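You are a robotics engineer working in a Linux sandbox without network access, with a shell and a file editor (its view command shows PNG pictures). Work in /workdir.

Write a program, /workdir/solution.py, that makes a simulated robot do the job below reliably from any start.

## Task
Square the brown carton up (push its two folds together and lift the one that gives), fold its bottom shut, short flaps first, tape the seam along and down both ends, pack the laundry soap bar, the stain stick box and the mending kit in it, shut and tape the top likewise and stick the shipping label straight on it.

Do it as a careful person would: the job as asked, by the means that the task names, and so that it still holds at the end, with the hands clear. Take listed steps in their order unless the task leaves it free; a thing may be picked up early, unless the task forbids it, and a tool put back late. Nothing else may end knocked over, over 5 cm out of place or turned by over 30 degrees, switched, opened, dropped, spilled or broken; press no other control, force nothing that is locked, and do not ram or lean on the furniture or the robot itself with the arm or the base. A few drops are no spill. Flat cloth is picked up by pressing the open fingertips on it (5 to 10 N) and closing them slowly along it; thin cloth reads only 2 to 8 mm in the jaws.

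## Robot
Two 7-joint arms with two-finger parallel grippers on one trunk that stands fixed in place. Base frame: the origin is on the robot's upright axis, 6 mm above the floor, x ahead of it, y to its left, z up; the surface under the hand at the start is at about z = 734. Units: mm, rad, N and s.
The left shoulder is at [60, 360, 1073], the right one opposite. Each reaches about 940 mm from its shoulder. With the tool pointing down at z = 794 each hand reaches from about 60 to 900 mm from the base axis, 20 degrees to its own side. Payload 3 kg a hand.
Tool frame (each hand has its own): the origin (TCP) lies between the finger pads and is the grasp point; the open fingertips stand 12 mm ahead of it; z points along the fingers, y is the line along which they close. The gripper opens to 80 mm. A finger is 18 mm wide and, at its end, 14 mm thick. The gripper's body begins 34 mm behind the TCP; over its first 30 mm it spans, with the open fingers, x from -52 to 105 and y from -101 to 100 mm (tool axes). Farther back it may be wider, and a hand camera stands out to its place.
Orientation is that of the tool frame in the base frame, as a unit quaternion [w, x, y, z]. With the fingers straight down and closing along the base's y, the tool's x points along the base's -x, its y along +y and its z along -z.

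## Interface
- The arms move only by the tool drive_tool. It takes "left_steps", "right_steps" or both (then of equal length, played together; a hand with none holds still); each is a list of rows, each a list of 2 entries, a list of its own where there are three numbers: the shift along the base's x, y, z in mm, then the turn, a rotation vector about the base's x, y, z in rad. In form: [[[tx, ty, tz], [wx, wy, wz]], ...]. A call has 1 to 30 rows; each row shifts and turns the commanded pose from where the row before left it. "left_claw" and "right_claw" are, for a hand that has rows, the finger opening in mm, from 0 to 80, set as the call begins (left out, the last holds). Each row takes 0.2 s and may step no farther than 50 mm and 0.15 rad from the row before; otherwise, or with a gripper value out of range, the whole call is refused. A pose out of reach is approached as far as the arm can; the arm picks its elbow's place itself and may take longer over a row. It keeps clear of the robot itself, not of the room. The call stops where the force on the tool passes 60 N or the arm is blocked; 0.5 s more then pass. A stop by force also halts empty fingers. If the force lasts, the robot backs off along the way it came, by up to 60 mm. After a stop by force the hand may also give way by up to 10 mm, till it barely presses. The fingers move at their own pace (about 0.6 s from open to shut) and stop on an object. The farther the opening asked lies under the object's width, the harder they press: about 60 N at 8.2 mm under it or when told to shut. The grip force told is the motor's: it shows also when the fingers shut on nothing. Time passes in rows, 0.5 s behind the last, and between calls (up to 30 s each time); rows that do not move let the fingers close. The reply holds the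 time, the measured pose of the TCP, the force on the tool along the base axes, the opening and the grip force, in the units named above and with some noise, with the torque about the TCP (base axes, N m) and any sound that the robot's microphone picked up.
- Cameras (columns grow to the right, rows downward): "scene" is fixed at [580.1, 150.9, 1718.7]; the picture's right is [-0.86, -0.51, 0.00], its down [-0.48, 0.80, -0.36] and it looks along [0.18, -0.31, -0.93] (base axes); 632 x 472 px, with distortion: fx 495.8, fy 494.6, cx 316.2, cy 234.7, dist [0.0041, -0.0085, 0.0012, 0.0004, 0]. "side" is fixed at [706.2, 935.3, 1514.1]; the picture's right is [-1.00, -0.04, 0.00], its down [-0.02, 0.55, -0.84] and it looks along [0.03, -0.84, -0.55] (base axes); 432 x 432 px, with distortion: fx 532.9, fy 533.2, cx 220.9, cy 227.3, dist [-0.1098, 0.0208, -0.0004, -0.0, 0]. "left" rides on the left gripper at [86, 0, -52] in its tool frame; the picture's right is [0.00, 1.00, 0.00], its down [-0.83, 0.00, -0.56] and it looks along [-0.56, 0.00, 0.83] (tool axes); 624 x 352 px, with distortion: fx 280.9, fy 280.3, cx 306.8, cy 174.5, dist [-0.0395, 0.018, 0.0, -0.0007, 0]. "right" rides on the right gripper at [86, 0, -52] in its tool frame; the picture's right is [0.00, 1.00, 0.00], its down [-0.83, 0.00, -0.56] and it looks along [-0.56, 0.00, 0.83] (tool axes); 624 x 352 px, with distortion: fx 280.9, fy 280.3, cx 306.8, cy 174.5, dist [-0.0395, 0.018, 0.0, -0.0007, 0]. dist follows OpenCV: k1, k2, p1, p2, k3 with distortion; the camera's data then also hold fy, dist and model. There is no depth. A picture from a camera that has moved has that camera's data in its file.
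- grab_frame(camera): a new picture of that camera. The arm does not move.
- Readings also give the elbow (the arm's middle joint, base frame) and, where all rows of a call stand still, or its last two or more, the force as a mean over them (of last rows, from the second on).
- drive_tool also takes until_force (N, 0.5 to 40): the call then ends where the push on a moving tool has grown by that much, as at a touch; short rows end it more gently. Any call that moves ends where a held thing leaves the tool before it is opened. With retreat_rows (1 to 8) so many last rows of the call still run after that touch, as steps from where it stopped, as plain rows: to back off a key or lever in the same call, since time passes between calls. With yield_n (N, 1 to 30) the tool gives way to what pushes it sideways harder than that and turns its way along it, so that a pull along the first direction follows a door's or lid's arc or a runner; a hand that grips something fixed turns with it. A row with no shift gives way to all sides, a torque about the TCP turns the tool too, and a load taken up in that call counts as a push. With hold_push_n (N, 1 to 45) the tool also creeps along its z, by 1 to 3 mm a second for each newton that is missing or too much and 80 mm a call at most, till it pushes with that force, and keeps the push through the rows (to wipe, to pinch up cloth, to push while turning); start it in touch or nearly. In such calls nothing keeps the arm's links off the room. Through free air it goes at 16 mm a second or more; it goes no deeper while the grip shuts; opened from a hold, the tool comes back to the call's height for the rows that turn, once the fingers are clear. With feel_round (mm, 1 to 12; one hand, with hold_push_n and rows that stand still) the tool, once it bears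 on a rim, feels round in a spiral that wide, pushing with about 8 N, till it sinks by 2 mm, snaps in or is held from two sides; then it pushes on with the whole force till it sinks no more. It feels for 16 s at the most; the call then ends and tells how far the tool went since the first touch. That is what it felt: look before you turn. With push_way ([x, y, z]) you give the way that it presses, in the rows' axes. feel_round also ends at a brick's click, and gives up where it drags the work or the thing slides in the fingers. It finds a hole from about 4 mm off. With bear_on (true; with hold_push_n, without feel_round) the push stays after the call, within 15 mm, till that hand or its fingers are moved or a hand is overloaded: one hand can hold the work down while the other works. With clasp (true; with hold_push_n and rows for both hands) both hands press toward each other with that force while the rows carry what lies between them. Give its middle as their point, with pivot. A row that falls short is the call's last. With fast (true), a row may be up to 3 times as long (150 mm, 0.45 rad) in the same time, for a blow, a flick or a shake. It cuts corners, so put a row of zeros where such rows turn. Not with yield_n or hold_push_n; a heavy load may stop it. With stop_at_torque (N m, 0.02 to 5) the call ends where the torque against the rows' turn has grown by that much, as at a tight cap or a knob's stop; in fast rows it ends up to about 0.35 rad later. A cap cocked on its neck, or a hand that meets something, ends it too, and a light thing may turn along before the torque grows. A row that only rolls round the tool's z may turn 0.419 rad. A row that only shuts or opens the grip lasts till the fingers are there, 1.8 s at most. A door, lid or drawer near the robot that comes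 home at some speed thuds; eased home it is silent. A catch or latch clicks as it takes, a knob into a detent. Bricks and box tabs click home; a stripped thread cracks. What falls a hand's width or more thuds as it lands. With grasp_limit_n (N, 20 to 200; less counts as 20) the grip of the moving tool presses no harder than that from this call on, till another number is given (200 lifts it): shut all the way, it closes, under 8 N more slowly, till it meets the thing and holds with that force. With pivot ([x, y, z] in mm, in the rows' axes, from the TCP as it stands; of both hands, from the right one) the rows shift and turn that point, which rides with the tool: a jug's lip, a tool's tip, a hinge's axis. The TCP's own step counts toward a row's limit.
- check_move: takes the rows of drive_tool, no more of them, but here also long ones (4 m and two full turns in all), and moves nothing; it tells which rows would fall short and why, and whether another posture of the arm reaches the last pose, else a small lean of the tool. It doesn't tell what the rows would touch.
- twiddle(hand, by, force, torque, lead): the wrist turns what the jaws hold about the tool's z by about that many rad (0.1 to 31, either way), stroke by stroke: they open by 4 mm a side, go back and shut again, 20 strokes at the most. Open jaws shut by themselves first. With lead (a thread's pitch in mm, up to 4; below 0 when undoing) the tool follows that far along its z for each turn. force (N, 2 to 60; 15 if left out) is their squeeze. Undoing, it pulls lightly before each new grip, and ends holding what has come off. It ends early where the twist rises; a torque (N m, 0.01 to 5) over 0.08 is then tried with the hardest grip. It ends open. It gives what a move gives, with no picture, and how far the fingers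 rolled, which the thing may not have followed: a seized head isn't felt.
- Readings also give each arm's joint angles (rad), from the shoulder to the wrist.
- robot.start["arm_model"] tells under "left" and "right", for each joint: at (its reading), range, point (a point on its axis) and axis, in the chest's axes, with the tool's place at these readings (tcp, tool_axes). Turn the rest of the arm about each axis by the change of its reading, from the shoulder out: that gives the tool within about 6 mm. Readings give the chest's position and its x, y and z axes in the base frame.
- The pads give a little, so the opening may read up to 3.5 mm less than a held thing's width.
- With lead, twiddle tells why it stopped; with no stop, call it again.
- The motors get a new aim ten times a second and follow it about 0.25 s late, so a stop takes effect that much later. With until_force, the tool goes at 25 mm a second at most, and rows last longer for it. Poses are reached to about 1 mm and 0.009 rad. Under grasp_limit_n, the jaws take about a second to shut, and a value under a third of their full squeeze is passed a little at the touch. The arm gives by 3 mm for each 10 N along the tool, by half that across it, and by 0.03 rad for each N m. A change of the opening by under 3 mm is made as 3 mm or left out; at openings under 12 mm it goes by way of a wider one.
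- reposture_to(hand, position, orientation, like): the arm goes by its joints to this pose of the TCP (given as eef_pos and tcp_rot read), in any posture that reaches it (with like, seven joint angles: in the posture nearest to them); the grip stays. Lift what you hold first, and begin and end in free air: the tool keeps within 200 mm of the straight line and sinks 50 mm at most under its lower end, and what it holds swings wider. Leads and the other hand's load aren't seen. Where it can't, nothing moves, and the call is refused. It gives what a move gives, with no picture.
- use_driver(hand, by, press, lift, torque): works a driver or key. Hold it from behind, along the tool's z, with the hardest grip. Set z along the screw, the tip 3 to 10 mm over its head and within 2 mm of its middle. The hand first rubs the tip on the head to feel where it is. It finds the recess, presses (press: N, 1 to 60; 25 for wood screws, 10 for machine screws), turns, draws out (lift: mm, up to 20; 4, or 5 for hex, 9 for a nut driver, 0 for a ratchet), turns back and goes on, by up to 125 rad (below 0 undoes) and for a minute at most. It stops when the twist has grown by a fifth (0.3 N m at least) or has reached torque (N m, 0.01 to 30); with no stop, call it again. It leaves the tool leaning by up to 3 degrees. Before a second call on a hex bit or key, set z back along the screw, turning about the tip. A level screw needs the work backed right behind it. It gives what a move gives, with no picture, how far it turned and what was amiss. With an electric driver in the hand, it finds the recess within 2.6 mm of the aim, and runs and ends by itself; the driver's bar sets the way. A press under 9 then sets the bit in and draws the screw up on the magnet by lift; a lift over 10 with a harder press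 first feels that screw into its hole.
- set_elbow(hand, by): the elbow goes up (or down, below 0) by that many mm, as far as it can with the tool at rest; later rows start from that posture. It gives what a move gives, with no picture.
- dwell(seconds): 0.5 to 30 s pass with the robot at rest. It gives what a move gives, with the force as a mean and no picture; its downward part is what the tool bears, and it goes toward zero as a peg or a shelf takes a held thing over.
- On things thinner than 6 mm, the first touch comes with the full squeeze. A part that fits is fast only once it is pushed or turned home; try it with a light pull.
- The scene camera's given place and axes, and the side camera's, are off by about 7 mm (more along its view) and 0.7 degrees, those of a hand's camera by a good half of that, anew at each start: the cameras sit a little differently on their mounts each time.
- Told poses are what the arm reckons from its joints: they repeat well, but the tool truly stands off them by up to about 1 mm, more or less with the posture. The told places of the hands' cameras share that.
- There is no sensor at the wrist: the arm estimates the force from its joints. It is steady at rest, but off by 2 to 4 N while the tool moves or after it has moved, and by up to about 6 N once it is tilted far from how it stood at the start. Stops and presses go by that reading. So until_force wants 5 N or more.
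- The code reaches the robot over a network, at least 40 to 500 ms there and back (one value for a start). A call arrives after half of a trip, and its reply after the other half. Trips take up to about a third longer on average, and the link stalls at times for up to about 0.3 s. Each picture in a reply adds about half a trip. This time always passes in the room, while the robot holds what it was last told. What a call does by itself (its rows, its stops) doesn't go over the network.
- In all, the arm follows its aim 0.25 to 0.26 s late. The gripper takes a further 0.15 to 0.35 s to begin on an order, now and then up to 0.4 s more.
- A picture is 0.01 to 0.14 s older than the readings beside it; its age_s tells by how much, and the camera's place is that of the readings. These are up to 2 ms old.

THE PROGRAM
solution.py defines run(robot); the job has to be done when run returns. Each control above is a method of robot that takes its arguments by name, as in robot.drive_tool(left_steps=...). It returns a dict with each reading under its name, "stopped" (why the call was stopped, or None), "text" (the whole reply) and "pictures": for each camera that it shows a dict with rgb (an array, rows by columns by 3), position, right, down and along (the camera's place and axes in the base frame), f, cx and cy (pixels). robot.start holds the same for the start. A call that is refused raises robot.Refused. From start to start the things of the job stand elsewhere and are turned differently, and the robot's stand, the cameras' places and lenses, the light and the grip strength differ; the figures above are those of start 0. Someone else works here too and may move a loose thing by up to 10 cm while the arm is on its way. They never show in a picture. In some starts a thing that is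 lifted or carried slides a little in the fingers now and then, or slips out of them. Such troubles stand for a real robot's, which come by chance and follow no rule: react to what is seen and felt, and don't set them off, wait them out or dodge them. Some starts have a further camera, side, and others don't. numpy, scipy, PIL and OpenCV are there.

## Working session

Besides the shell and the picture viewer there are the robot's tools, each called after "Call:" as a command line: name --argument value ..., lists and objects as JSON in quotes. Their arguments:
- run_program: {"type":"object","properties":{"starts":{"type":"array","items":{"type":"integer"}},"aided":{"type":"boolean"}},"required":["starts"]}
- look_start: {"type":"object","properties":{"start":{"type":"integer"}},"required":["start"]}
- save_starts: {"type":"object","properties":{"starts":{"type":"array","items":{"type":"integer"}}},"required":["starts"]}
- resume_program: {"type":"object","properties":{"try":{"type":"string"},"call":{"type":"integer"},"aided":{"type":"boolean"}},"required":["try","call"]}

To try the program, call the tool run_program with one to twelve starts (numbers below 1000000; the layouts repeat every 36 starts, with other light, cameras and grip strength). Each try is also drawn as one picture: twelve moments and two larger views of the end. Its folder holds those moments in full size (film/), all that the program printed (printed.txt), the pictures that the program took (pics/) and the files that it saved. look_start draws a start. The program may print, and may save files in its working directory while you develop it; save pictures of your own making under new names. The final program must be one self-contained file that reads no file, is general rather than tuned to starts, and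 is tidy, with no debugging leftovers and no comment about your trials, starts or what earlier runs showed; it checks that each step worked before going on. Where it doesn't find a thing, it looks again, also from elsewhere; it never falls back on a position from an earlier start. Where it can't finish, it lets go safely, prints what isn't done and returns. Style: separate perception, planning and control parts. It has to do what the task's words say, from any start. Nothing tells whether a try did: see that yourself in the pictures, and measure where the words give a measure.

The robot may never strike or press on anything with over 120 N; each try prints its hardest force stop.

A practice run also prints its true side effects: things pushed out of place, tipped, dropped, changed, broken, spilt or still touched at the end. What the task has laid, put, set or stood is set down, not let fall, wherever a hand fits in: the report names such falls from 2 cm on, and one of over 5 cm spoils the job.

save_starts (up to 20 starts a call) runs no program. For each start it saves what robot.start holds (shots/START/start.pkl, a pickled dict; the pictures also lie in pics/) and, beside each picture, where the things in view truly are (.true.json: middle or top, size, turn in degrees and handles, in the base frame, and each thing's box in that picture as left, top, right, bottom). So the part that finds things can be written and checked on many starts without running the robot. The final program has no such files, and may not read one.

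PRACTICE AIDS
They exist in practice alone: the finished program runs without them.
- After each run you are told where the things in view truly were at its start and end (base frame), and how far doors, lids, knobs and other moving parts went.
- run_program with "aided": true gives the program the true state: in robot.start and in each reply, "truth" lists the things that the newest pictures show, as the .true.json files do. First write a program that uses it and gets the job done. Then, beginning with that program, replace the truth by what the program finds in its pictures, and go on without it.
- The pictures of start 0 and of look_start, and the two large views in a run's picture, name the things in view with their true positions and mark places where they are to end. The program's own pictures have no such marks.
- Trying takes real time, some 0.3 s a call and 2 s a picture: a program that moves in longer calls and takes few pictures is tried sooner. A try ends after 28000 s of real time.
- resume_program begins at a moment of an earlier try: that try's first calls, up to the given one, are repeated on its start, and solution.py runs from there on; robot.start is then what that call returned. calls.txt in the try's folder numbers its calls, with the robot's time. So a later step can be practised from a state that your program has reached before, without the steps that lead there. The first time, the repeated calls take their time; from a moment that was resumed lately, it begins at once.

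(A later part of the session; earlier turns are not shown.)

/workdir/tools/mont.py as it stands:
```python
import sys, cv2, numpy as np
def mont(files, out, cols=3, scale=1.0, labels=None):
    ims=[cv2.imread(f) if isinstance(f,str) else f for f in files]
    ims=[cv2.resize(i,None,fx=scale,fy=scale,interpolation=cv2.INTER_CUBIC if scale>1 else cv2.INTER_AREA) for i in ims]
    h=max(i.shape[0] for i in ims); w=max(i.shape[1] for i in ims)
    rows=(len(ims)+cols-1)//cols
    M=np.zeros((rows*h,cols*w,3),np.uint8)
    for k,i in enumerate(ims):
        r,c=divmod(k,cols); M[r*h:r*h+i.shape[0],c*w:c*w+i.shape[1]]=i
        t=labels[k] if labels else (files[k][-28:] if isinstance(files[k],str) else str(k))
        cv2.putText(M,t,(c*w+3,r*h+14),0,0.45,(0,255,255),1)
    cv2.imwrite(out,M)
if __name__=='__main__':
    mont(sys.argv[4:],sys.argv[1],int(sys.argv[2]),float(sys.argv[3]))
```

```bash
cd /workdir && sed -n 270,430p src/10_vision.py
```

```text
LABEL_PART = Part("label", block((-LABEL_LONG / 2, LABEL_LONG / 2), (-LABEL_WIDE / 2, LABEL_WIDE / 2), [0]))
FEEDER_PARTS = [Part("label", LABEL_PART.corners + Z * FEEDER_HEIGHT),
                Part("feeder", block((-33, 85), (-60, 60), (0, FEEDER_HEIGHT)))]
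PARTS = {CARTON: flat_carton_parts(), GUN: GUN_PARTS, LABEL: FEEDER_PARTS, **{name: good_parts(name) for name in GOODS}}


def lying(down, parts):
    """How a thing rests on the table with that direction of its own pointing down, and its parts as they then lie."""
    rotation = axes(-down, Z if down[0] == 1 else X).T
    lie = Pose(-Z * min((part.corners @ rotation[2]).min() for part in parts), rotation)
    return lie, [Part(part.stuff, lie(part.corners)) for part in parts]


# The ways in which a thing may lie after a fall. The gun: on one of three edges, or with its plate hiding most of the roll.
FALLEN = {SOAP: [lying(Y, PARTS[SOAP]), lying(X, PARTS[SOAP])],
          KIT: [lying(Y, PARTS[KIT]), lying(X, PARTS[KIT])],
          STICK: [lying(X, PARTS[STICK])],
          GUN: [lying(turn(Z * rad(edge)) @ X, [GUN_HANDLE, GUN_ROLL]) for edge in (111, -97, 38)]
          + [lying(vec(-.06, 0, 1), [GUN_HANDLE, Part("roll", GUN_ROLL.corners[GUN_ROLL.corners[:, 1] > 15])])]}


def locate(parts, guesses, views, table, step=8., least=.45):
    """The pose on the table at which the parts match the views, or None."""
    def model(values):
        return placed(parts, values, table)

    if not len(guesses):
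        return None
    size = np.ptp(np.vstack([part.corners for part in parts]), axis=0).max()
    rough = search(model, guesses, (step, step, 2 * step / size), views)
    found = fit(model, rough, vec(15, 15, .2), views)
    if found.support < least or found.count < 14 or filled(model(found.values), views) < .25:
        return None
    return flat(found.values[0], found.values[1], table, found.values[2])


def guesses_at(points, anchor, yaws):
    """Poses at which a thing's point anchor lies at one of the points."""
    return [(*(point - turn(Z * yaw) @ anchor)[:2], yaw) for point in points for yaw in rad(yaws)]


def find_flat_carton(views, table):
    middles = [point for view in views for point in view.blobs("brown", table + 10, 2)]
    guesses = guesses_at(middles, Y * (LEFT_FOLD + RIGHT_FOLD) / 2, np.arange(-45, 46, 15))
    return locate(flat_carton_parts(), guesses, views, table, 20.)


# How a thing is looked for: its colours with their heights, the point of it that shows them, and its possible turns.
CLUES = {SOAP: ({"yellow": 20}, 0 * X, range(0, 180, 20)),
         STICK: ({"teal": 20}, 0 * X, range(0, 180, 20)),
         KIT: ({"purple": 20}, 0 * X, range(0, 180, 20)),
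         GUN: ({"blue": GUN_HUB[2]}, GUN_HUB, range(-180, 180, 6)),
         LABEL: ({"white": FEEDER_HEIGHT, "dark": 45}, 0 * X, range(-60, 61, 15))}


def sightings(views, colour, z, possible):
    """The possible places, at height z, of each view's largest patches of a colour."""
    return [point for view in views for point in list(filter(possible, view.blobs(colour, z, 10)))[:3]]


def find(name, views, table, possible):
    """The pose of a thing lying as usual on the table at a possible place, or None."""
    if name == CARTON:
        return find_flat_carton(views, table)
    colours, anchor, yaws = CLUES[name]
    points = [point for colour, height in colours.items() for point in sightings(views, colour, table + height, possible)]
    return locate(PARTS[name], guesses_at(points, anchor, yaws), views, table, least=.35 if name == GUN else .45)


def find_fallen(name, views, table, possible):
    """The pose of a thing that may lie on any of its faces, or None. Its first part gives the place, all parts the face."""
    colour, = CLUES[name][0]
    found = [(.55, None)]
    for lie, parts in [(Pose(0 * X), PARTS[name])] + FALLEN[name]:
        def climb(points, yaws):
            return search(lambda values: placed(parts[:1], values, table), guesses_at(points, middle, yaws), (8, 8, .1), views)

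        middle = parts[0].corners.mean(0)
        points = sightings(views, colour, table + middle[2], possible)
        if points:
            x, y, yaw = climb(points, range(0, 360, 10))
            for end in (0, 180) if name == GUN else [0]:
                rough = climb([flat(x, y, table, yaw)(middle)], [np.degrees(yaw) + end])
                values, support, count = fit(lambda values: placed(parts, values, table), rough, vec(8, 8, .1), views)
                score = support + .5 * filled(placed(parts[:1], values, table), views) + .05 * (parts is PARTS[name])
                found.append((score * (count > 14), flat(*values[:2], table, values[2]) @ lie))
    return max(found, key=lambda entry: entry[0])[1]


def ground_map(views, colour, points):
    """The share of the views seeing each point that show the colour there."""
    seeing = sum(view.at(view.seen, points) for view in views)
    return sum(view.at(view.colours[colour], points) for view in views) / np.maximum(seeing, 1)


def ground_grid(table):
    return np.stack(np.meshgrid(np.arange(250, 1300, 4.), np.arange(-900, 700, 4.), [table]), -1)[:, :, 0]


def find_table_top(views, table):
    """The corners of the table's top as far as it is seen, or None."""
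    grid = ground_grid(table)
    top = cv2.morphologyEx(np.uint8(ground_map(views, "lit table", grid) > .3), cv2.MORPH_OPEN, np.ones((9, 9)))
    _, patches, stats, _ = cv2.connectedComponentsWithStats(top)
    large = (stats[:, cv2.CC_STAT_AREA] > 2500)[patches] & (top > 0)
    return cv2.boxPoints(cv2.minAreaRect(np.float32(grid[large][:, :2]))) if large.any() else None


def find_board(views, table):
    """The middle of the foot of the instruction board, x toward its back, or None."""
    grid = ground_grid(table)[::2]
    top = ground_map(views, "table", grid)
    white = ground_map(views, "white", grid) + ground_map(views, "pale", grid) > .5

    def run(mask, first, last):
        return np.all([np.roll(mask, -k, 1) for k in range(first, last)], 0)

    def members(angle):
        depth = points[:, :2] @ (np.cos(angle), np.sin(angle))
        near = np.abs(depth[:, None] - depth) < 7
        return near[np.argmax(near.sum(1))]

    points = grid[run(top > .3, -8, -3) & run(~white, -1, 0) & run(white, 0, 2) & run(top < .2, 2, 30)]
    if len(points) < 15:
        return None
    line = points[max(map(members, rad(np.arange(-40, 41))), key=np.sum)]
    slope = np.polyfit(line[:, 1], line[:, 0], 1)[0]
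    return flat(*line.mean(0), -np.arctan(slope))


def in_sight(name, pose, views):
    corners = pose(np.vstack([part.corners for part in PARTS[name]]))
    return any(view.at(view.seen, corners).mean() > .6 for view in views)


def track(name, pose, views):
    """The thing's exact pose if it still lies about where it was, else None."""
    found = fit(lambda values: placed(PARTS[name], values, pose.p[2]), (*pose.p[:2], pose.yaw), vec(3, 3, .05), views)
    return flat(*found.values[:2], pose.p[2], found.values[2]) if found.support > .6 and found.count > 20 else None


def filled(parts, views):
    """The mean evidence inside the parts' silhouettes, from -1 to 1."""
    return coverage(parts, views) / max(coverage([Part("anything", part.corners) for part in parts], views), 1)


def close_up(name, pose, view, lifted):
    """The likeliest pose of a good between the fingers, near the expected one, and how well it is filled."""
    def moved(values):
        return pose @ Pose(values[:3], turn(values[3:]))

    def model(values):
        return [Part(part.stuff, moved(values)(part.corners)) for part in PARTS[name]]

    guesses = [(0, 0, -15 * np.sin(sag), 0, sag, 0) for sag in (0, .25, .5)[:3 if lifted else 1]]
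    values = search(model, guesses, (3, 1, 2, 0, .08, 0) if lifted else (2, 2, 1, 0, 0, .04), [view])
    return moved(values), filled(model(values), [view])


def held_label(root, views):
    """How a held label is shifted and turned from root, where its drooping body should begin; None if unseen."""
```

```bash
cd /workdir && sed -n 1,232p src/10_vision.py
```

```text
# ----------------------------------------------------------------------------
# Perception: pictures, colours, and models fitted to outlines
# ----------------------------------------------------------------------------

TABLE_CHROMA = vec(-.11, -.25)
# For each colour, its range of hues and its least saturation.
HUES = {"table": (68, 146, .09), "brown": (8, 42, .30), "amber": (36, 42, .6), "yellow": (42, 64, .33),
        "green": (136, 152, .48), "teal": (152, 197, .25), "blue": (198, 245, .28), "purple": (255, 330, .15)}
EVIDENCE = {
    "anything": (1, {}),
    "card": (-.6, {"table": -1, "yellow": .3, "brown": 1}),
    "blue": (-1, {"blue": 1}),
    "roll": (-.3, {"table": -1, "brown": 1, "blue": .3}),
    "label": (-1, {"white": 1}),
    "feeder": (.3, {"table": -1, "brown": -1, "yellow": -1, "dark": 1}),
    SOAP: (-.4, {"table": -1, "pale": .5, "brown": -.05, "amber": .7, "purple": -1, "teal": -1, "yellow": 1}),
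    STICK: (-.2, {"table": -1, "pale": .5, "brown": -1, "yellow": -1, "purple": -1, "green": 1, "teal": 1}),
    KIT: (-.2, {"table": -1, "pale": .5, "brown": -1, "yellow": -1, "teal": -1, "purple": 1}),
}

Part = namedtuple("Part", "stuff corners")
Fit = namedtuple("Fit", "values support count")


def table_chroma(rgb):
    """The logarithms of the table's red and blue over its green, which tell the colour cast; or None."""
    small = cv2.resize(rgb, None, fx=.125, fy=.125, interpolation=cv2.INTER_AREA).reshape(-1, 3) / 255 + .02
    lit = small[(small[:, 1] > .2) & (small[:, 1] < .98)]
    chroma = np.log(lit[:, [0, 2]] / lit[:, 1:2])
    table = chroma[np.argsort(chroma @ (2, 1))[:len(small) // 5]]
    for _ in range(3):
        if len(table) < .08 * len(small) or np.median(table, 0) @ (2, 1) > -.15:
            return None
        table = chroma[np.linalg.norm(chroma - np.median(table, 0), axis=1) < .09]
    return np.median(table, 0)


class View:
    """A picture of a hand camera; mount is that camera's shared error estimate."""

    def __init__(self, picture, mount, gap, chroma):
        self.raw = picture["rgb"].astype(np.float32) / 255
        self.told = Pose(picture["position"], np.c_[picture["right"], picture["down"], picture["along"]])
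        self.focal = vec(picture["f"], picture.get("fy", picture["f"]))
        self.centre = vec(picture["cx"], picture["cy"])
        self.dist = vec(*picture.get("dist", [0] * 5))
        self.mount = mount
        red, blue = np.exp(TABLE_CHROMA - chroma)
        self.rgb = cv2.GaussianBlur(self.raw * np.float32([red, 1, blue]), (0, 0), .8)
        self.seen = self._beside_fingers(gap)
        self.colours = self._classify()
        self._evidence = {}

    def _beside_fingers(self, gap):
        seen = np.ones(self.raw.shape[:2], np.uint8)
        for side in (1, -1):
            finger = np.r_[block((-15, 15), (-7, 21), [18]), block((-16, 16), (-6, 36), [-40])] + Y * gap / 2
            outline = self._to_pixels(CAMERA.local(finger * (1, side, 1)))
            cv2.fillConvexPoly(seen, cv2.convexHull(outline.astype(np.int32)), 0)
        return seen > 0

    def _classify(self):
        hue, saturation, value = cv2.split(cv2.cvtColor(self.rgb, cv2.COLOR_RGB2HSV))
        found = {name: (hue >= low) & (hue < high) & (saturation > least) & (value > .07)
                 for name, (low, high, least) in HUES.items()}
        level = np.median(value[found["table"]]) if found["table"].any() else .6
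        found["lit table"] = found["table"] & (value > .55 * level)
        found["dark"] = ~found["table"] & (value < .35 * level)
        found["pale"] = (saturation < .33) & (value > np.where(found["table"], 1.35, .9) * level)
        white = (saturation < .22) & (value > np.where(found["table"], 1.3, .95) * level)
        found["white"] = cv2.morphologyEx(white.astype(np.uint8), cv2.MORPH_CLOSE, np.ones((3, 3))) > 0
        return {name: mask & self.seen for name, mask in found.items()}

    def evidence(self, stuff):
        """For each pixel, from -1 to 1, how much it looks like that stuff."""
        if stuff not in self._evidence:
            other, weights = EVIDENCE[stuff]
            image = np.float32(other) * self.seen
            for colour, weight in weights.items():
                image[self.colours[colour]] = weight
            self._evidence[stuff] = image
        return self._evidence[stuff]

    @property
    def camera(self):
        return self.told @ Pose(self.mount[:3], turn(self.mount[3:]))

    def _to_pixels(self, points):
        x, y = np.clip(points[:, :2] / np.maximum(points[:, 2:], 1), -3, 3).T
        k1, k2, p1, p2, k3 = self.dist
        r = np.minimum(x * x + y * y, 2.2)
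        gain = 1 + r * (k1 + r * (k2 + r * k3))
        bent = np.c_[x * gain + 2 * p1 * x * y + p2 * (r + 2 * x * x), y * gain + 2 * p2 * x * y + p1 * (r + 2 * y * y)]
        return bent * self.focal + self.centre

    def project(self, points):
        points = np.asarray(points, float)
        return self._to_pixels(self.camera.local(points.reshape(-1, 3))).reshape(*points.shape[:-1], 2)

    def on_level(self, pixel, z):
        """The point at height z that shows at that pixel."""
        matrix = np.r_[np.c_[np.diag(self.focal), self.centre], [Z]]
        x, y = cv2.undistortPoints(np.float64([[pixel]]), matrix, self.dist).ravel()
        origin, ray = self.camera.p, self.camera.R @ (x, y, 1)
        return origin + ray * (z - origin[2]) / min(ray[2], -1e-3)

    def at(self, image, points):
        return sample(image, self.project(points))

    def blobs(self, colour, z, most=3):
        """Where the largest patches of a colour lie, if they are at height z."""
        mask = cv2.morphologyEx(self.colours[colour].astype(np.uint8), cv2.MORPH_OPEN, np.ones((3, 3)))
        _, _, stats, middles = cv2.connectedComponentsWithStats(cv2.dilate(mask, np.ones((5, 5))))
        order = 1 + np.argsort(-stats[1:, cv2.CC_STAT_AREA])[:most]
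        return [self.on_level(middles[k], z) for k in order if stats[k, cv2.CC_STAT_AREA] > 90]


def sample(image, pixels):
    spots = np.float32(pixels).reshape(-1, pixels.shape[-2], 2)
    found = cv2.remap(np.float32(image), spots, None, cv2.INTER_LINEAR)
    return found.reshape(pixels.shape[:-1] + image.shape[2:])


def coverage(parts, views):
    """The evidence inside the parts' silhouettes, summed over the views."""
    total = 0.
    for view, stuff in itertools.product(views, {part.stuff for part in parts}):
        image = view.evidence(stuff)
        outlines = [view.project(part.corners) for part in parts if part.stuff == stuff]
        low = np.clip(np.vstack(outlines).min(0), 0, image.shape[::-1]).astype(int)
        high = np.clip(np.vstack(outlines).max(0) + 1, 0, image.shape[::-1]).astype(int)
        window = image[low[1]:high[1], low[0]:high[0]]
        if window.size:
            mask = np.zeros(window.shape, np.uint8)
            for outline in outlines:
                cv2.fillConvexPoly(mask, cv2.convexHull(np.int32(8 * (outline - low))), 1, shift=3)
            total += cv2.mean(window, mask)[0] * cv2.countNonZero(mask)
    return total


def search(model, guesses, steps, views):
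    """The model's values that cover the most evidence, climbing from the best guesses."""
    def score(values):
        return coverage(model(values), views)

    def climb(values):
        best = score(values)
        for scale in (1, .5, .25):
            moves = [sign * scale * move for move in np.diag(steps) if move.any() for sign in (1, -1)]
            for _ in range(20):
                scores = [score(values + move) for move in moves]
                if max(scores) <= best:
                    break
                values, best = values + moves[int(np.argmax(scores))], max(scores)
        return values

    return max(map(climb, sorted(np.array(guesses, float), key=score, reverse=True)[:4]), key=score)


def silhouette(parts, view):
    """Points along the outline: their weights on the corners, pixels, outward normals and stuffs."""
    pixels = [view.project(part.corners) for part in parts]
    hulls = [cv2.convexHull(np.float32(p), returnPoints=False).ravel() for p in pixels]
    corners = np.vstack([part.corners for part in parts])
    pick = np.split(np.eye(len(corners)), np.cumsum([len(p) for p in pixels])[:-1])
    weights, ways, stuffs = [], [], []
    covered = {part.stuff: np.zeros(view.seen.shape, np.uint8) for part in parts}
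    for part, spots, hull, rows in zip(parts, pixels, hulls, pick):
        first = len(weights)
        for a, b in zip(hull, np.roll(hull, -1)):
            count = int(np.clip(np.linalg.norm(spots[b] - spots[a]) / 5, 1, 60))
            for t in (np.arange(count) + .5) / count:
                weights.append((1 - t) * rows[a] + t * rows[b])
                ways.append(unit(part.corners[b] - part.corners[a]))
                stuffs.append(part.stuff)
        outline = view.project(np.array(weights[first:]) @ corners)
        cv2.fillPoly(covered[part.stuff], [np.int32(8 * outline)], 1, shift=3)
    weights, stuffs = np.array(weights), np.array(stuffs)
    spots = view.project(weights @ corners)
    normals = (view.project(weights @ corners + ways) - spots) @ [[0, -1], [1, 0]]
    normals /= np.linalg.norm(normals, axis=1, keepdims=True) + 1e-9
    keep = sample(view.seen, spots[:, None] + vec(-4, 4)[:, None] * normals[:, None]).min(1) > .99
    for stuff, mask in covered.items():
        keep &= (stuffs != stuff) | (sample(mask, spots + 2.5 * normals) < .01)
    return weights[keep], spots[keep], normals[keep], stuffs[keep]


def find_edges(view, spots, normals, stuffs, reach):
    """Where the stuff ends along each normal, and whether it does so within reach pixels."""
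    offsets = np.arange(-reach - 3.5, reach + 4)
    lines = spots[:, None] + offsets[:, None] * normals[:, None]
    profiles = np.zeros(lines.shape[:2])
    for stuff in set(stuffs):
        profiles[stuffs == stuff] = sample(view.evidence(stuff), lines[stuffs == stuff])
    drops = np.lib.stride_tricks.sliding_window_view(profiles, 8, 1) @ vec(1, 1, 1, 1, -1, -1, -1, -1) / 4
    places = np.arange(-reach, reach + 1)
    best = np.argmax(drops - .2 * np.abs(places) / reach, 1)
    rough = spots + places[best, None] * normals
    colours = sample(view.raw, rough[:, None] + np.linspace(-2.5, 2.5, 21)[:, None] * normals[:, None])
    change = colours[:, :1] - colours[:, -1:]
    inside = np.sum((colours - colours[:, -1:]) * change, 2) / (np.sum(change ** 2, 2) + 1e-6)
    fine = 5.25 * (np.clip(inside, 0, 1).mean(1) - .5)
    return rough + fine[:, None] * normals, drops[np.arange(len(best)), best] > .7


def fit(model, values, spreads, views, reaches=(9, 5, 3)):
    """Fits the model's outline to the edges seen; spreads say how well the values are known."""
    prior = values = np.array(values, float)
    for reach in reaches:
        matches, total = [], 0
        for view in views:
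            weights, spots, normals, stuffs = silhouette(model(values), view)
            total += len(spots)
            if len(spots):
                edges, found = find_edges(view, spots, normals, stuffs, reach)
                matches.append((view, weights[found], edges[found], normals[found]))

        def misfit(scaled):
            corners = np.vstack([part.corners for part in model(prior + scaled * spreads)])
            gaps = [np.sum((view.project(w @ corners) - e) * n, 1) for view, w, e, n in matches]
            return np.concatenate([scaled] + [np.sign(gap) * np.sqrt(np.log1p(gap ** 2)) for gap in gaps])

        solved = least_squares(misfit, (values - prior) / spreads, max_nfev=25)
        values = prior + solved.x * spreads
    close = int(np.sum(np.abs(solved.fun[len(values):]) < 1.2))
    return Fit(values, close / max(total, 1), close)


def placed(parts, values, table):
    pose = flat(values[0], values[1], table, values[2])
    return [Part(part.stuff, pose(part.corners)) for part in parts]
```

```bash
cd /workdir && ls runs/087_start31/v03* && ./py tools/mont.py /tmp/m.png 2 1 runs/087_start31/v038.png runs/087_start31/v039.png
```

```text
runs/087_start31/v032.pkl
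runs/087_start31/v032.png
runs/087_start31/v035.pkl
runs/087_start31/v035.png
runs/087_start31/v038.pkl
runs/087_start31/v038.png
runs/087_start31/v039.pkl
runs/087_start31/v039.png
```

View /tmp/m.png

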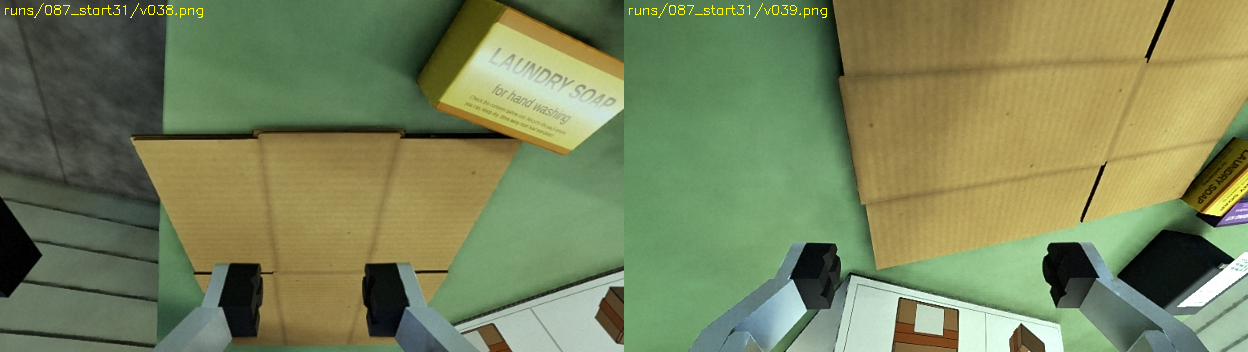

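```bash
cd /workdir && cat runs/087_start31/printed.txt | head; echo ------; N=60 W=200 ./lg 087_start26 'STEP 3' | cut -c1-200 | grep -v "_cross\|travel" | tail -50
```

```text
solution.py:32: RuntimeWarning: invalid value encountered in divide
  return np.asarray(v, float) / np.linalg.norm(v)
FAILED step 1 call 102: Failure the things round the carton do not stay put sim 173s real 189s
------
=== STEP 3 fold the bottom's short flaps call 61 real 216s cpu 13s
[64] 197s fold_short_flaps  |l 643,29,996 F-0,-2,2 |r 671,-372,997 F-0,-0,1
[65] 202s fold_short_flaps  |l 642,-31,905 F1,-5,5 |r 672,-310,905 F-0,3,4/0.8
[66] 209s wait<fold_short_flaps dwell |l 642,-31,905 F1,-4,5 |r 672,-311,905 F0,2,4/1.1
[67] 211s fold_short_flaps  |l 643,-34,974 F-1,-1,-0 |r 671,-307,974 F0,0,-0
[68] 214s fold_short_flaps  |l 643,-35,1063 F-0,-2,2 |r 671,-307,1064 F-1,-0,0
[71] snap<look PIC left carto:569,-168,880/-91/t90 lb=92 rb=86 bw=92 lw=88 rw=88
[72] snap<look PIC right carto:569,-168,880/-91/t90 lb=92 rb=86 bw=92 lw=88 rw=88
     fit_standing -> (655.5,-173.2,89.0 2.83 [-1.17 -1.44]) 
     short_flap_angle -> 93 
     short_flap_angle -> 85 
[75] 227s fold_short_flaps  |r 666,-373,997 F1,-0,0
[76] 232s fold_short_flaps  |r 667,-317,902 F-0,-1,1
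[77] 242s wait<fold_short_flaps dwell |l 379,460,1074 F1,-3,1 |r 667,-317,902 F-0,-1,1
[78] 245s fold_short_flaps  |r 667,-310,973 F1,-1,1
[79] 246s fold_short_flaps  |r 667,-310,1063 F-1,0,-1
[82] snap<look PIC left carto:572,-189,880/-95/t90 lb=92 rb=86 bw=92 lw=88 rw=88
[83] snap<look PIC right carto:572,-189,880/-95/t90 lb=92 rb=86 bw=92 lw=88 rw=88
     fit_standing -> (658.7,-199.0,85.1 1.35 [-1.39 -1.55]) 
     short_flap_angle -> 85 
[86] 260s fold_short_flaps  |r 656,-399,996 F-0,0,0
[87] 265s fold_short_flaps  |r 661,-346,901 F-1,0,2/0.6
[88] 286s wait<fold_short_flaps dwell |l 379,460,1074 F2,-4,-0 |r 661,-346,900 F-1,0,2
[89] 288s fold_short_flaps  |r 661,-336,973 F-0,1,-0
[90] 289s fold_short_flaps  |r 661,-336,1063 F-0,-0,-2
[93] snap<look PIC left carto:576,-213,880/-99/t90 lb=92 rb=86 bw=92 lw=88 rw=88
[94] snap<look PIC right carto:576,-213,880/-99/t90 lb=92 rb=86 bw=92 lw=88 rw=88
     fit_standing -> (661.3,-229.5,80.4 1.64 [-1.34 -1.54]) 
     short_flap_angle -> 85 
[97] 302s fold_short_flaps  |r 642,-428,996 F0,-1,-0
[98] 307s fold_short_flaps  |r 650,-378,898 F1,0,2
[99] 328s wait<fold_short_flaps dwell |l 379,460,1074 F-0,-1,1 |r 650,-378,899 F1,0,2
[100] 348s wait<fold_short_flaps dwell |l 379,460,1074 F-0,-1,1 |r 650,-378,899 F1,0,2
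[101] 350s fold_short_flaps  |r 653,-366,972 F-0,0,-0
[102] 352s fold_short_flaps  |r 652,-366,1063 F0,-0,-0
[105] snap<look PIC left carto:575,-240,880/-103/t90 lb=92 rb=86 bw=92 lw=88 rw=88
[106] snap<look PIC right carto:575,-240,880/-103/t90 lb=92 rb=86 bw=92 lw=88 rw=88
     fit_standing -> (659.9,-261.5,76.4 2.52 [-1.79 -0.94]) 
     short_flap_angle -> 85 
  !! Failure the short flaps do not stay folded
FAILED step 3 call 106: Failure the short flaps do not stay folded
    ("fold the bottom's short flaps", lambda: self.fold_short_flaps(OPEN_HEIGHT)),
<run_path>.Failure: the short flaps do not stay folded
```

```bash
cd /workdir && sed -n 445,549p src/10_vision.py
```

```text
def calibrate(views, mounts, carton, table, height_doubt):
    """Fits the cameras' mounts, in place, so that all views agree on the flat carton; gives its pose."""
    def model(values):
        for mount, error in zip(mounts, values[4:].reshape(-1, 6)):
            mount[:] = error
        return placed(PARTS[CARTON], values, values[3])

    spreads = np.r_[15, 15, .1, height_doubt, np.tile((3, 3, 4, .006, .006, .006), len(mounts))]
    values = fit(model, np.r_[carton.p[:2], carton.yaw, table, np.zeros(6 * len(mounts))], spreads, views, (16, 9, 5, 3)).values
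    model(values)
    return flat(values[0], values[1], values[3], values[2])


def fit_tube(views, pose):
    """The opened carton's pose and the angle of its end walls in degrees, or None."""
    def model(values):
        return placed(tube_parts(values[3]), values, pose.p[2])

    guesses = [(*pose(0, y, 0)[:2], pose.yaw, angle) for y in (-40, 0, 40) for angle in rad(np.arange(10, 131, 10))]
    found = fit(model, search(model, guesses, (10, 10, .05, .08), views), vec(15, 15, .1, .2), views)
    if found.support < .5:
        return None
    return flat(*found.values[:2], pose.p[2], found.values[2]), np.degrees(found.values[3])


Standing = namedtuple("Standing", "pose skew long_flaps")


def fit_standing(views, pose, height, long_flaps, short_flaps):
    """The standing carton's pose, how far it is out of square and its long flaps' angles; or None."""
    def model(values):
        return placed(standing_parts(height, values[3], values[4:6], values[6:]), values, pose.p[2])

    flaps = rad([*long_flaps, *short_flaps])
    guess = np.r_[pose.p[:2], wrap(pose.yaw - rad(50), np.pi) + rad(50), 0, flaps]
    rough = search(model, [guess], np.r_[10, 10, .06, 0, .15 * (flaps > 0)], views)
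    found = fit(model, rough, np.r_[15, 15, .1, .05, np.full(len(flaps), .1)], views)
    if found.support < .5:
        return None
    return Standing(flat(*found.values[:2], pose.p[2], found.values[2]), np.degrees(found.values[3]), np.degrees(found.values[4:6]))


def short_flap_angle(views, pose, height, side):
    """The angle in degrees at which a folded short flap's free edge stands out against the carton's dark inside."""
    def contrast(angle, view, brightness):
        flap = pose @ Pose((side * 122, 0, height - 6), turn(-Y * side * rad(angle)))
        edge, inner = (view.project(flap(np.linspace((0, -75, radius), (0, 75, radius), 31))) for radius in (FLAP, FLAP - 10))
        normal = unit((edge[-1] - edge[0]) @ [[0, -1], [1, 0]])
        normal *= 2.5 * np.sign(normal @ (inner[15] - edge[15]))
        return np.mean(sample(brightness, edge + normal) - sample(brightness, edge - normal))

    images = [np.log(view.rgb[..., 0] + .05) for view in views]
    return max(range(30, 126), key=lambda angle: sum(contrast(angle, *pair) for pair in zip(views, images)))


def tape_cover(views, carton, height):
    """The shares of the seam, and of each end that a view faces, whose tint differs from the card beside them."""
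    def stands_out(view, grid):
        colours = np.log(view.at(view.rgb, grid) + .02)
        orange = colours[..., 0] - colours[..., 2]
        gain = np.median(orange[:, abs(across) < 20], 1) - np.median(orange[:, abs(across) > 20], 1)
        return (np.abs(gain) > .15) & (view.at(view.seen, grid).min(1) > .99)

    def sightings_of(normal, first, last):
        grid = carton(np.linspace(first, last, 24)[:, None] + across[:, None] * Y)
        return [stands_out(view, grid) for view in views if unit(carton.local(view.camera.p) - first) @ normal > .3]

    across = np.r_[-62:-40:3, -12:13:3, 41:63:3]
    lines = [(Z, (-115, 0, height), (115, 0, height))] + [
        (end * X, (end * HALF_LONG, 0, height - 12), (end * HALF_LONG, 0, height - 34)) for end in (-1, 1)]
    return [np.any(seen, 0).mean() for line in lines if (seen := sightings_of(*line))]


def morph(image, operation, width):
    return cv2.morphologyEx(np.float32(image), operation, cv2.getStructuringElement(cv2.MORPH_ELLIPSE, (width, width)))


def patches(mask, grid):
    """The grid's points in each solid patch of the mask, the largest patch first."""
    count, labels = cv2.connectedComponents(np.uint8(morph(morph(mask, cv2.MORPH_CLOSE, 7), cv2.MORPH_OPEN, 9)))
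    return sorted((grid[labels == label] for label in range(1, count)), key=len, reverse=True)


def seen_in_carton(name, view, carton):
    """Where a view into the open carton shows that good: points 2 mm apart, in the carton's frame.

    The boxes differ from the card by their hue, pale under glare, the soap by being a sharply bright patch of its own shape.
    """
    def shaped_like_soap(points):
        short, long = sorted(cv2.minAreaRect(np.float32(points[:, :2]))[1])
        return 26 < short < 60 and 80 < long < 110 and 4 * len(points) > .85 * short * long

    grid = np.stack(np.meshgrid(np.arange(-120, 121, 2.), np.arange(-90, 91, 2.), [42]), -1)[:, :, 0]
    red, green, blue = np.moveaxis(np.log(view.at(view.rgb, carton(grid)) + .03), -1, 0)
    tints = {STICK: green - red, KIT: np.minimum(blue, red + .3) - green}
    if name == SOAP:
        warm = morph(np.maximum(*tints.values()) > .1, cv2.MORPH_CLOSE, 15) == 0
        found = [patch for level in np.median(red) + np.arange(.2, 1.5, .05)
                 for patch in patches(warm & (red > level), grid) if shaped_like_soap(patch)]
        found = [patch for patch in found if sum(np.linalg.norm(other.mean(0) - patch.mean(0)) < 8 for other in found) > 4]
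    else:
        pale = (tints[name] > -.04) & (tints[name] == np.maximum(*tints.values()))
        found = [patch[:, :3] for patch in patches(pale, np.dstack([grid, tints[name]]))
                 if len(patch) > 250 and np.sum(patch[:, 3] > .06) > 30]
    return found[0] if found else grid[0, :0]
```

```bash
cd /workdir && N=80 W=220 ./lg 087_start27 'STEP 11' | cut -c1-220 | grep -v "_cross" | head -60; sed -n 130,160p src/20_poses.py; sed -n 605,632p src/25_plan.py
```

```text
=== STEP 11 stick the label on call 561 real 1585s cpu 63s
[563] 1386s travel |l 756,106,974 F-4,1,0 |r 380,-600,1074 F-0,-1,-0
[564] 1387s travel |l 756,104,976 F-2,-0,1 |r 380,-600,1074 F-0,-1,0
[565] snap<look PIC left carto:705,-9,794/-10/t90 fb=90 lb=90 rb=90 bt=90 ft=90 lt=92 rt=92 lw=88 rw=88
     find shipping label -> 846.2,104.1,13.1 
     labelling -> 0 
[567] 1394s travel |l 753,83,832 F-4,-2,-1 g24.0
[568] 1397s take_label |l 800,93,830 F-3,-3,-1 g24.0
[569] 1399s jaws |l 800,93,832 F-1,-3,3 g0.3/29.1
[570] 1404s take_label |l 781,88,920 F-4,-2,-1 g0.3/28.9
[572] 1408s travel |l 683,-48,948 F-5,-1,-1 g0.3/29.1
[574] 1415s travel |r 733,-133,1133 F-1,-1,2
[575] 1416s travel |r 731,-132,1130 F-4,-1,1
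[576] snap<look PIC right carto:705,-9,794/-10/t90 bb=90 fb=90 lb=90 bt=90 ft=90 lt=92 rt=92 bw=92 lw=88 rw=88
     held_label -> 0.1,0.7,-2.1 
[577] 1422s lay_label |l 667,-47,874 F-4,-0,1 g0.3/29.0
     steadying_beside -> (60 60) 
[579] 1428s travel |r 720,-183,899 F1,0,4
[580] 1430s lay_label |r 722,-184,860 F2,1,24
[581] 1432s jaws |l 666,-48,874 F-2,-1,0 g14.4
[582] 1434s lay_label |l 654,-46,896 F-3,-1,0 g14.4
[583] 1437s lay_label |l 630,-41,916 F-2,-0,-1 g14.4
[584] 1438s lay_label |l 630,-42,967 F-3,-1,-1 g14.4 |r 720,-184,901 F2,3,2
[586] 1444s travel |l 570,55,1104 F-4,-0,3 g79.5 |r 570,-245,1104 F1,-3,-0
[587] snap<look PIC left carto:705,-9,794/-10/t90 bb=90 fb=90 lb=90 bt=90 ft=90 lt=92 rt=92 bw=92 lw=88 rw=88
[588] snap<look PIC right carto:705,-9,794/-10/t90 bb=90 fb=90 lb=90 bt=90 ft=90 lt=92 rt=92 bw=92 lw=88 rw=88
     fit_standing -> (694.1,-94.6,-9.9 -1.32 []) 
     laid_label -> None 
     smoothing -> (right 0) 
[590] 1453s travel |l 381,460,1071 F-4,1,2 g79.5 |r 739,-58,903 F0,-1,1 g23.7
[591] 1454s smooth_label |r 739,-58,884 F-1,-2,1 g23.7
[592] 1456s smooth_label |r 739,-58,858 F-3,-3,10 g23.4
[593] 1457s smooth_label |r 739,-58,883 F0,-1,0 g23.7
[594] 1459s smooth_label |r 701,-52,884 F-1,-1,1 g23.7
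[595] 1461s smooth_label |r 701,-52,858 F-5,-4,9 g23.7
[596] 1462s smooth_label |r 702,-52,883 F0,-1,1 g23.7
[597] 1464s smooth_label |r 677,-48,883 F0,-1,0 g23.7
[598] 1466s smooth_label |r 677,-48,858 F-4,-4,10 g23.4
[599] 1467s smooth_label |r 677,-48,883 F-0,0,0 g23.7
[600] 1468s smooth_label |r 658,-45,883 F-2,-1,1 g23.7
[601] 1471s smooth_label |r 657,-44,858 F-5,-3,10 g23.7
[602] 1472s smooth_label |r 657,-44,884 F-0,-1,0 g23.7
[604] 1480s travel |l 569,55,1104 F-4,-0,0 g79.5 |r 568,-246,1104 F-2,-1,2
[605] snap<look PIC left carto:705,-9,794/-10/t90 bb=90 fb=90 lb=90 bt=90 ft=90 lt=92 rt=92 bw=92 lw=88 rw=88
[606] snap<look PIC right carto:705,-9,794/-10/t90 bb=90 fb=90 lb=90 bt=90 ft=90 lt=92 rt=92 bw=92 lw=88 rw=88
     fit_standing -> (693.9,-94.5,-9.9 -1.41 []) 
     laid_label -> None 
  !! Failure the label is not seen lying straight on the carton
FAILED step 11 call 606: Failure the label is not seen lying straight on the carton
<run_path>.Failure: the label is not seen lying straight on the carton

TAPE_ROUND = [(-132, 7, 41), (-144, 12, 42), (-143, 1, 55), (-141, -6, 68)]
TAPE_DOWN = [(-134, -9, 68), (-131, -11, 68), (-131, -44, 68)]
TAPE_CUT = [(-130, -44, 41), (-129, -44, 37), (-126, -44, 35), (-122, -43, 33)]
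TAPE_LEAVE = [(-160, -35, 38), (-165, -20, 20), (-165, -20, 20, -140), (-60, -20, 20, -210)]


def pinching_label(x, z, slope, swing):
    """The fingers on the faces of the label's sloping end, the hand swung aside in that end's plane."""
    return tip(vec(x, 0, z), vec(cos(slope), 0, -sin(slope)) * cos(swing) + Y * sin(swing), Y)


def peeling(swing):
    way = [(-85, 10), (-56, 4), (-37, 8.5), (-37, 18), (-42, 48), (-57, 98)]
    return [pinching_label(x - 6 * abs(sin(swing)), FEEDER_HEIGHT + z, 30, swing) for x, z in way]


def label_root(swing):
    """Where the label's pinched end joins its body, in the tool's frame."""
    return pinching_label(-17, 0, 0, swing).inverse()


def laying(swing):
    """The label's far edge touches down first; the hand then swings about that edge."""
    way = [(48, 35, 25), (48, 35, -3), (35, 40, 0), (25, 47, 0), (15, 55, 0), (7, 60, 0), (1, 62, 0)]
    return [pinching_label(LABEL_LONG / 2 - 80 * cos(rise) - 17 * cos(slope), 80 * sin(rise) + 17 * sin(slope) + up,
                           slope, swing) for rise, slope, up in way]


STOW_LEAN = 12


        return None

    def label_spot(self):
        return self.scene.poses[CARTON] @ Pose((0, 44, SHUT_HEIGHT))

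    def labelling(self):
        """How far the left hand is swung aside as it peels and lays the label."""
        def strokes_of(swing):
            return [Stroke("left", [self.scene.poses[LABEL] @ pose for pose in peeling(swing)]
                           + [self.label_spot() @ pose for pose in laying(swing)], 24)]

        return self.choose(range(-45, 46, 15), strokes_of, self.scene.obstacles(CARTON, LABEL), lambda swing: abs(swing) / 60)

    def steadying_beside(self, obstacles):
        """Where the right hand holds the shut carton down while the left one is over it."""
        top = self.scene.poses[CARTON] + Z * SHUT_HEIGHT
        return self.choose(itertools.product(range(20, 101, 40), (30, 45, 60)),
                           lambda o: [Stroke("right", [top @ (steadying("right", up, o[1]) + o[0] * X) for up in (40, 0)])],
                           obstacles, room=60)

    def smoothing(self, label):
        """Which hand presses the laid label down, piece by piece."""
        def strokes_of(option):
            hand, lean = option
            slant = sin(lean) * unit(-label.local(self.arms[hand].points[1]) * (1, 1, 0))
            return [Stroke(hand, [label @ pressing(X * x, 0, slant) for x in (38, 0, -25, -45)], 24)]

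        return self.choose(itertools.product(HANDS, (0, 15)), strokes_of, self.scene.obstacles(CARTON), lambda o: o[1] / 15)
```

```bash
cd /workdir && ./py tools/mont.py /tmp/m.png 2 1 runs/087_start27/v576.png runs/087_start27/v587.png runs/087_start27/v588.png runs/087_start27/v605.png; for s in 24 28 29 30 32 34 35; do echo == $s; N=80 W=220 ./lg 087_start$s 'STEP 11' | grep "lay_label\|held_label\|laid_label\|labelling" | cut -c1-110; done
```

```text
== 24
     labelling -> 0 
     held_label -> 1.2,-2.7,-0.5 
[575] 1307s lay_label |l 670,-104,876 F-1,1,1 g0.6/8.7
[578] 1314s lay_label |r 684,-237,862 F-6,-2,22
[580] 1318s lay_label |l 658,-102,899 F-0,0,-2 g14.6
[581] 1320s lay_label |l 634,-98,920 F-1,0,-1 g14.6
[582] 1322s lay_label |l 633,-98,969 F-0,2,1 g14.6 |r 683,-236,903 F-0,-1,1
     laid_label -> 703.6,-111.4,-10.0 
     laid_label -> 703.2,-111.3,-10.0 
== 28
     labelling -> 15 
     held_label -> 2.4,-1.7,-1.7 
[534] 1247s lay_label |l 655,-23,881 F-1,1,4 g0.4/26.4
[538] 1256s lay_label |r 750,-167,862 F1,1,20
[540] 1260s lay_label |l 642,-28,900 F-0,1,-1 g14.4
[541] 1262s lay_label |l 617,-24,920 F-1,1,0 g14.4
[542] 1263s lay_label |l 617,-24,970 F0,1,-1 g14.4 |r 750,-167,905 F1,1,2
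     laid_label -> 690.8,-25.6,-8.4 
     laid_label -> 690.8,-25.7,-8.6 
== 29
     labelling -> 0 
     held_label -> 2.5,-0.0,-1.2 
[622] 1381s lay_label |l 668,-62,867 F1,2,3 g0.3/33.6
[625] 1387s lay_label |r 763,-204,852 F-3,1,15
[627] 1391s lay_label |l 656,-61,889 F0,2,-1 g14.3
[628] 1393s lay_label |l 631,-57,910 F1,2,1 g14.3
[629] 1394s lay_label |l 631,-57,959 F1,2,-0 g14.3 |r 762,-205,895 F-0,-0,-0
     laid_label -> 702.3,-68.0,-9.7 
     laid_label -> 703.9,-66.7,-9.9 
== 30
     labelling -> 0 
     held_label -> -1.1,-2.3,-1.8 
[502] 1174s lay_label |l 669,-63,864 F0,-0,3 g0.2/53.1
[505] 1181s lay_label |r 683,-195,849 F-3,1,23
[507] 1185s lay_label |l 656,-61,886 F1,-1,-1 g14.3
[508] 1187s lay_label |l 632,-58,906 F1,0,1 g14.3
[509] 1188s lay_label |l 633,-57,955 F1,-1,0 g14.3 |r 682,-196,891 F-4,2,0
     laid_label -> 702.0,-69.3,-9.2 
     laid_label -> 701.9,-69.7,-9.3 
== 32
     labelling -> 0 
     held_label -> 0.5,2.2,-0.4 
[584] 1292s lay_label |l 671,-60,874 F-0,-1,3 g0.3/23.9
[587] 1298s lay_label |r 764,-201,860 F-5,2,22
[589] 1302s lay_label |l 658,-58,897 F1,-2,1 g14.4
[590] 1304s lay_label |l 633,-55,917 F1,-2,1 g14.4
[591] 1305s lay_label |l 634,-54,966 F1,-2,-0 g14.4 |r 763,-201,901 F-1,-2,5
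     laid_label -> 704.6,-66.8,-9.8 
     laid_label -> 705.5,-66.3,-10.0 
== 34
     labelling -> 0 
     held_label -> -0.0,-2.6,-1.7 
[619] 1305s lay_label |l 667,-36,866 F0,-3,-0 g0.6/7.9
[622] 1311s lay_label |r 680,-167,852 F-5,-3,19
[624] 1315s lay_label |l 654,-34,889 F1,-1,-2 g14.4
[625] 1317s lay_label |l 630,-30,910 F3,-0,-1 g14.4
[626] 1318s lay_label |l 631,-30,959 F2,1,-2 g14.4 |r 680,-167,895 F3,-2,-0
     laid_label -> 700.6,-43.2,-10.6 
     laid_label -> 701.5,-42.6,-10.5 
== 35
     labelling -> 0 
     held_label -> -0.8,-1.1,-1.7 
[533] 1237s lay_label |l 662,-14,870 F2,0,2 g0.4/32.4
[537] 1246s lay_label |r 755,-159,858 F-3,1,20
[539] 1249s lay_label |l 651,-13,893 F0,-1,-2 g14.5
[540] 1252s lay_label |l 626,-9,913 F2,-0,-1 g14.5
[541] 1253s lay_label |l 625,-8,962 F1,-0,-1 g14.5 |r 754,-158,899 F-0,1,-0
     laid_label -> 695.5,-20.2,-9.0 
     laid_label -> 695.1,-20.1,-8.9 
```

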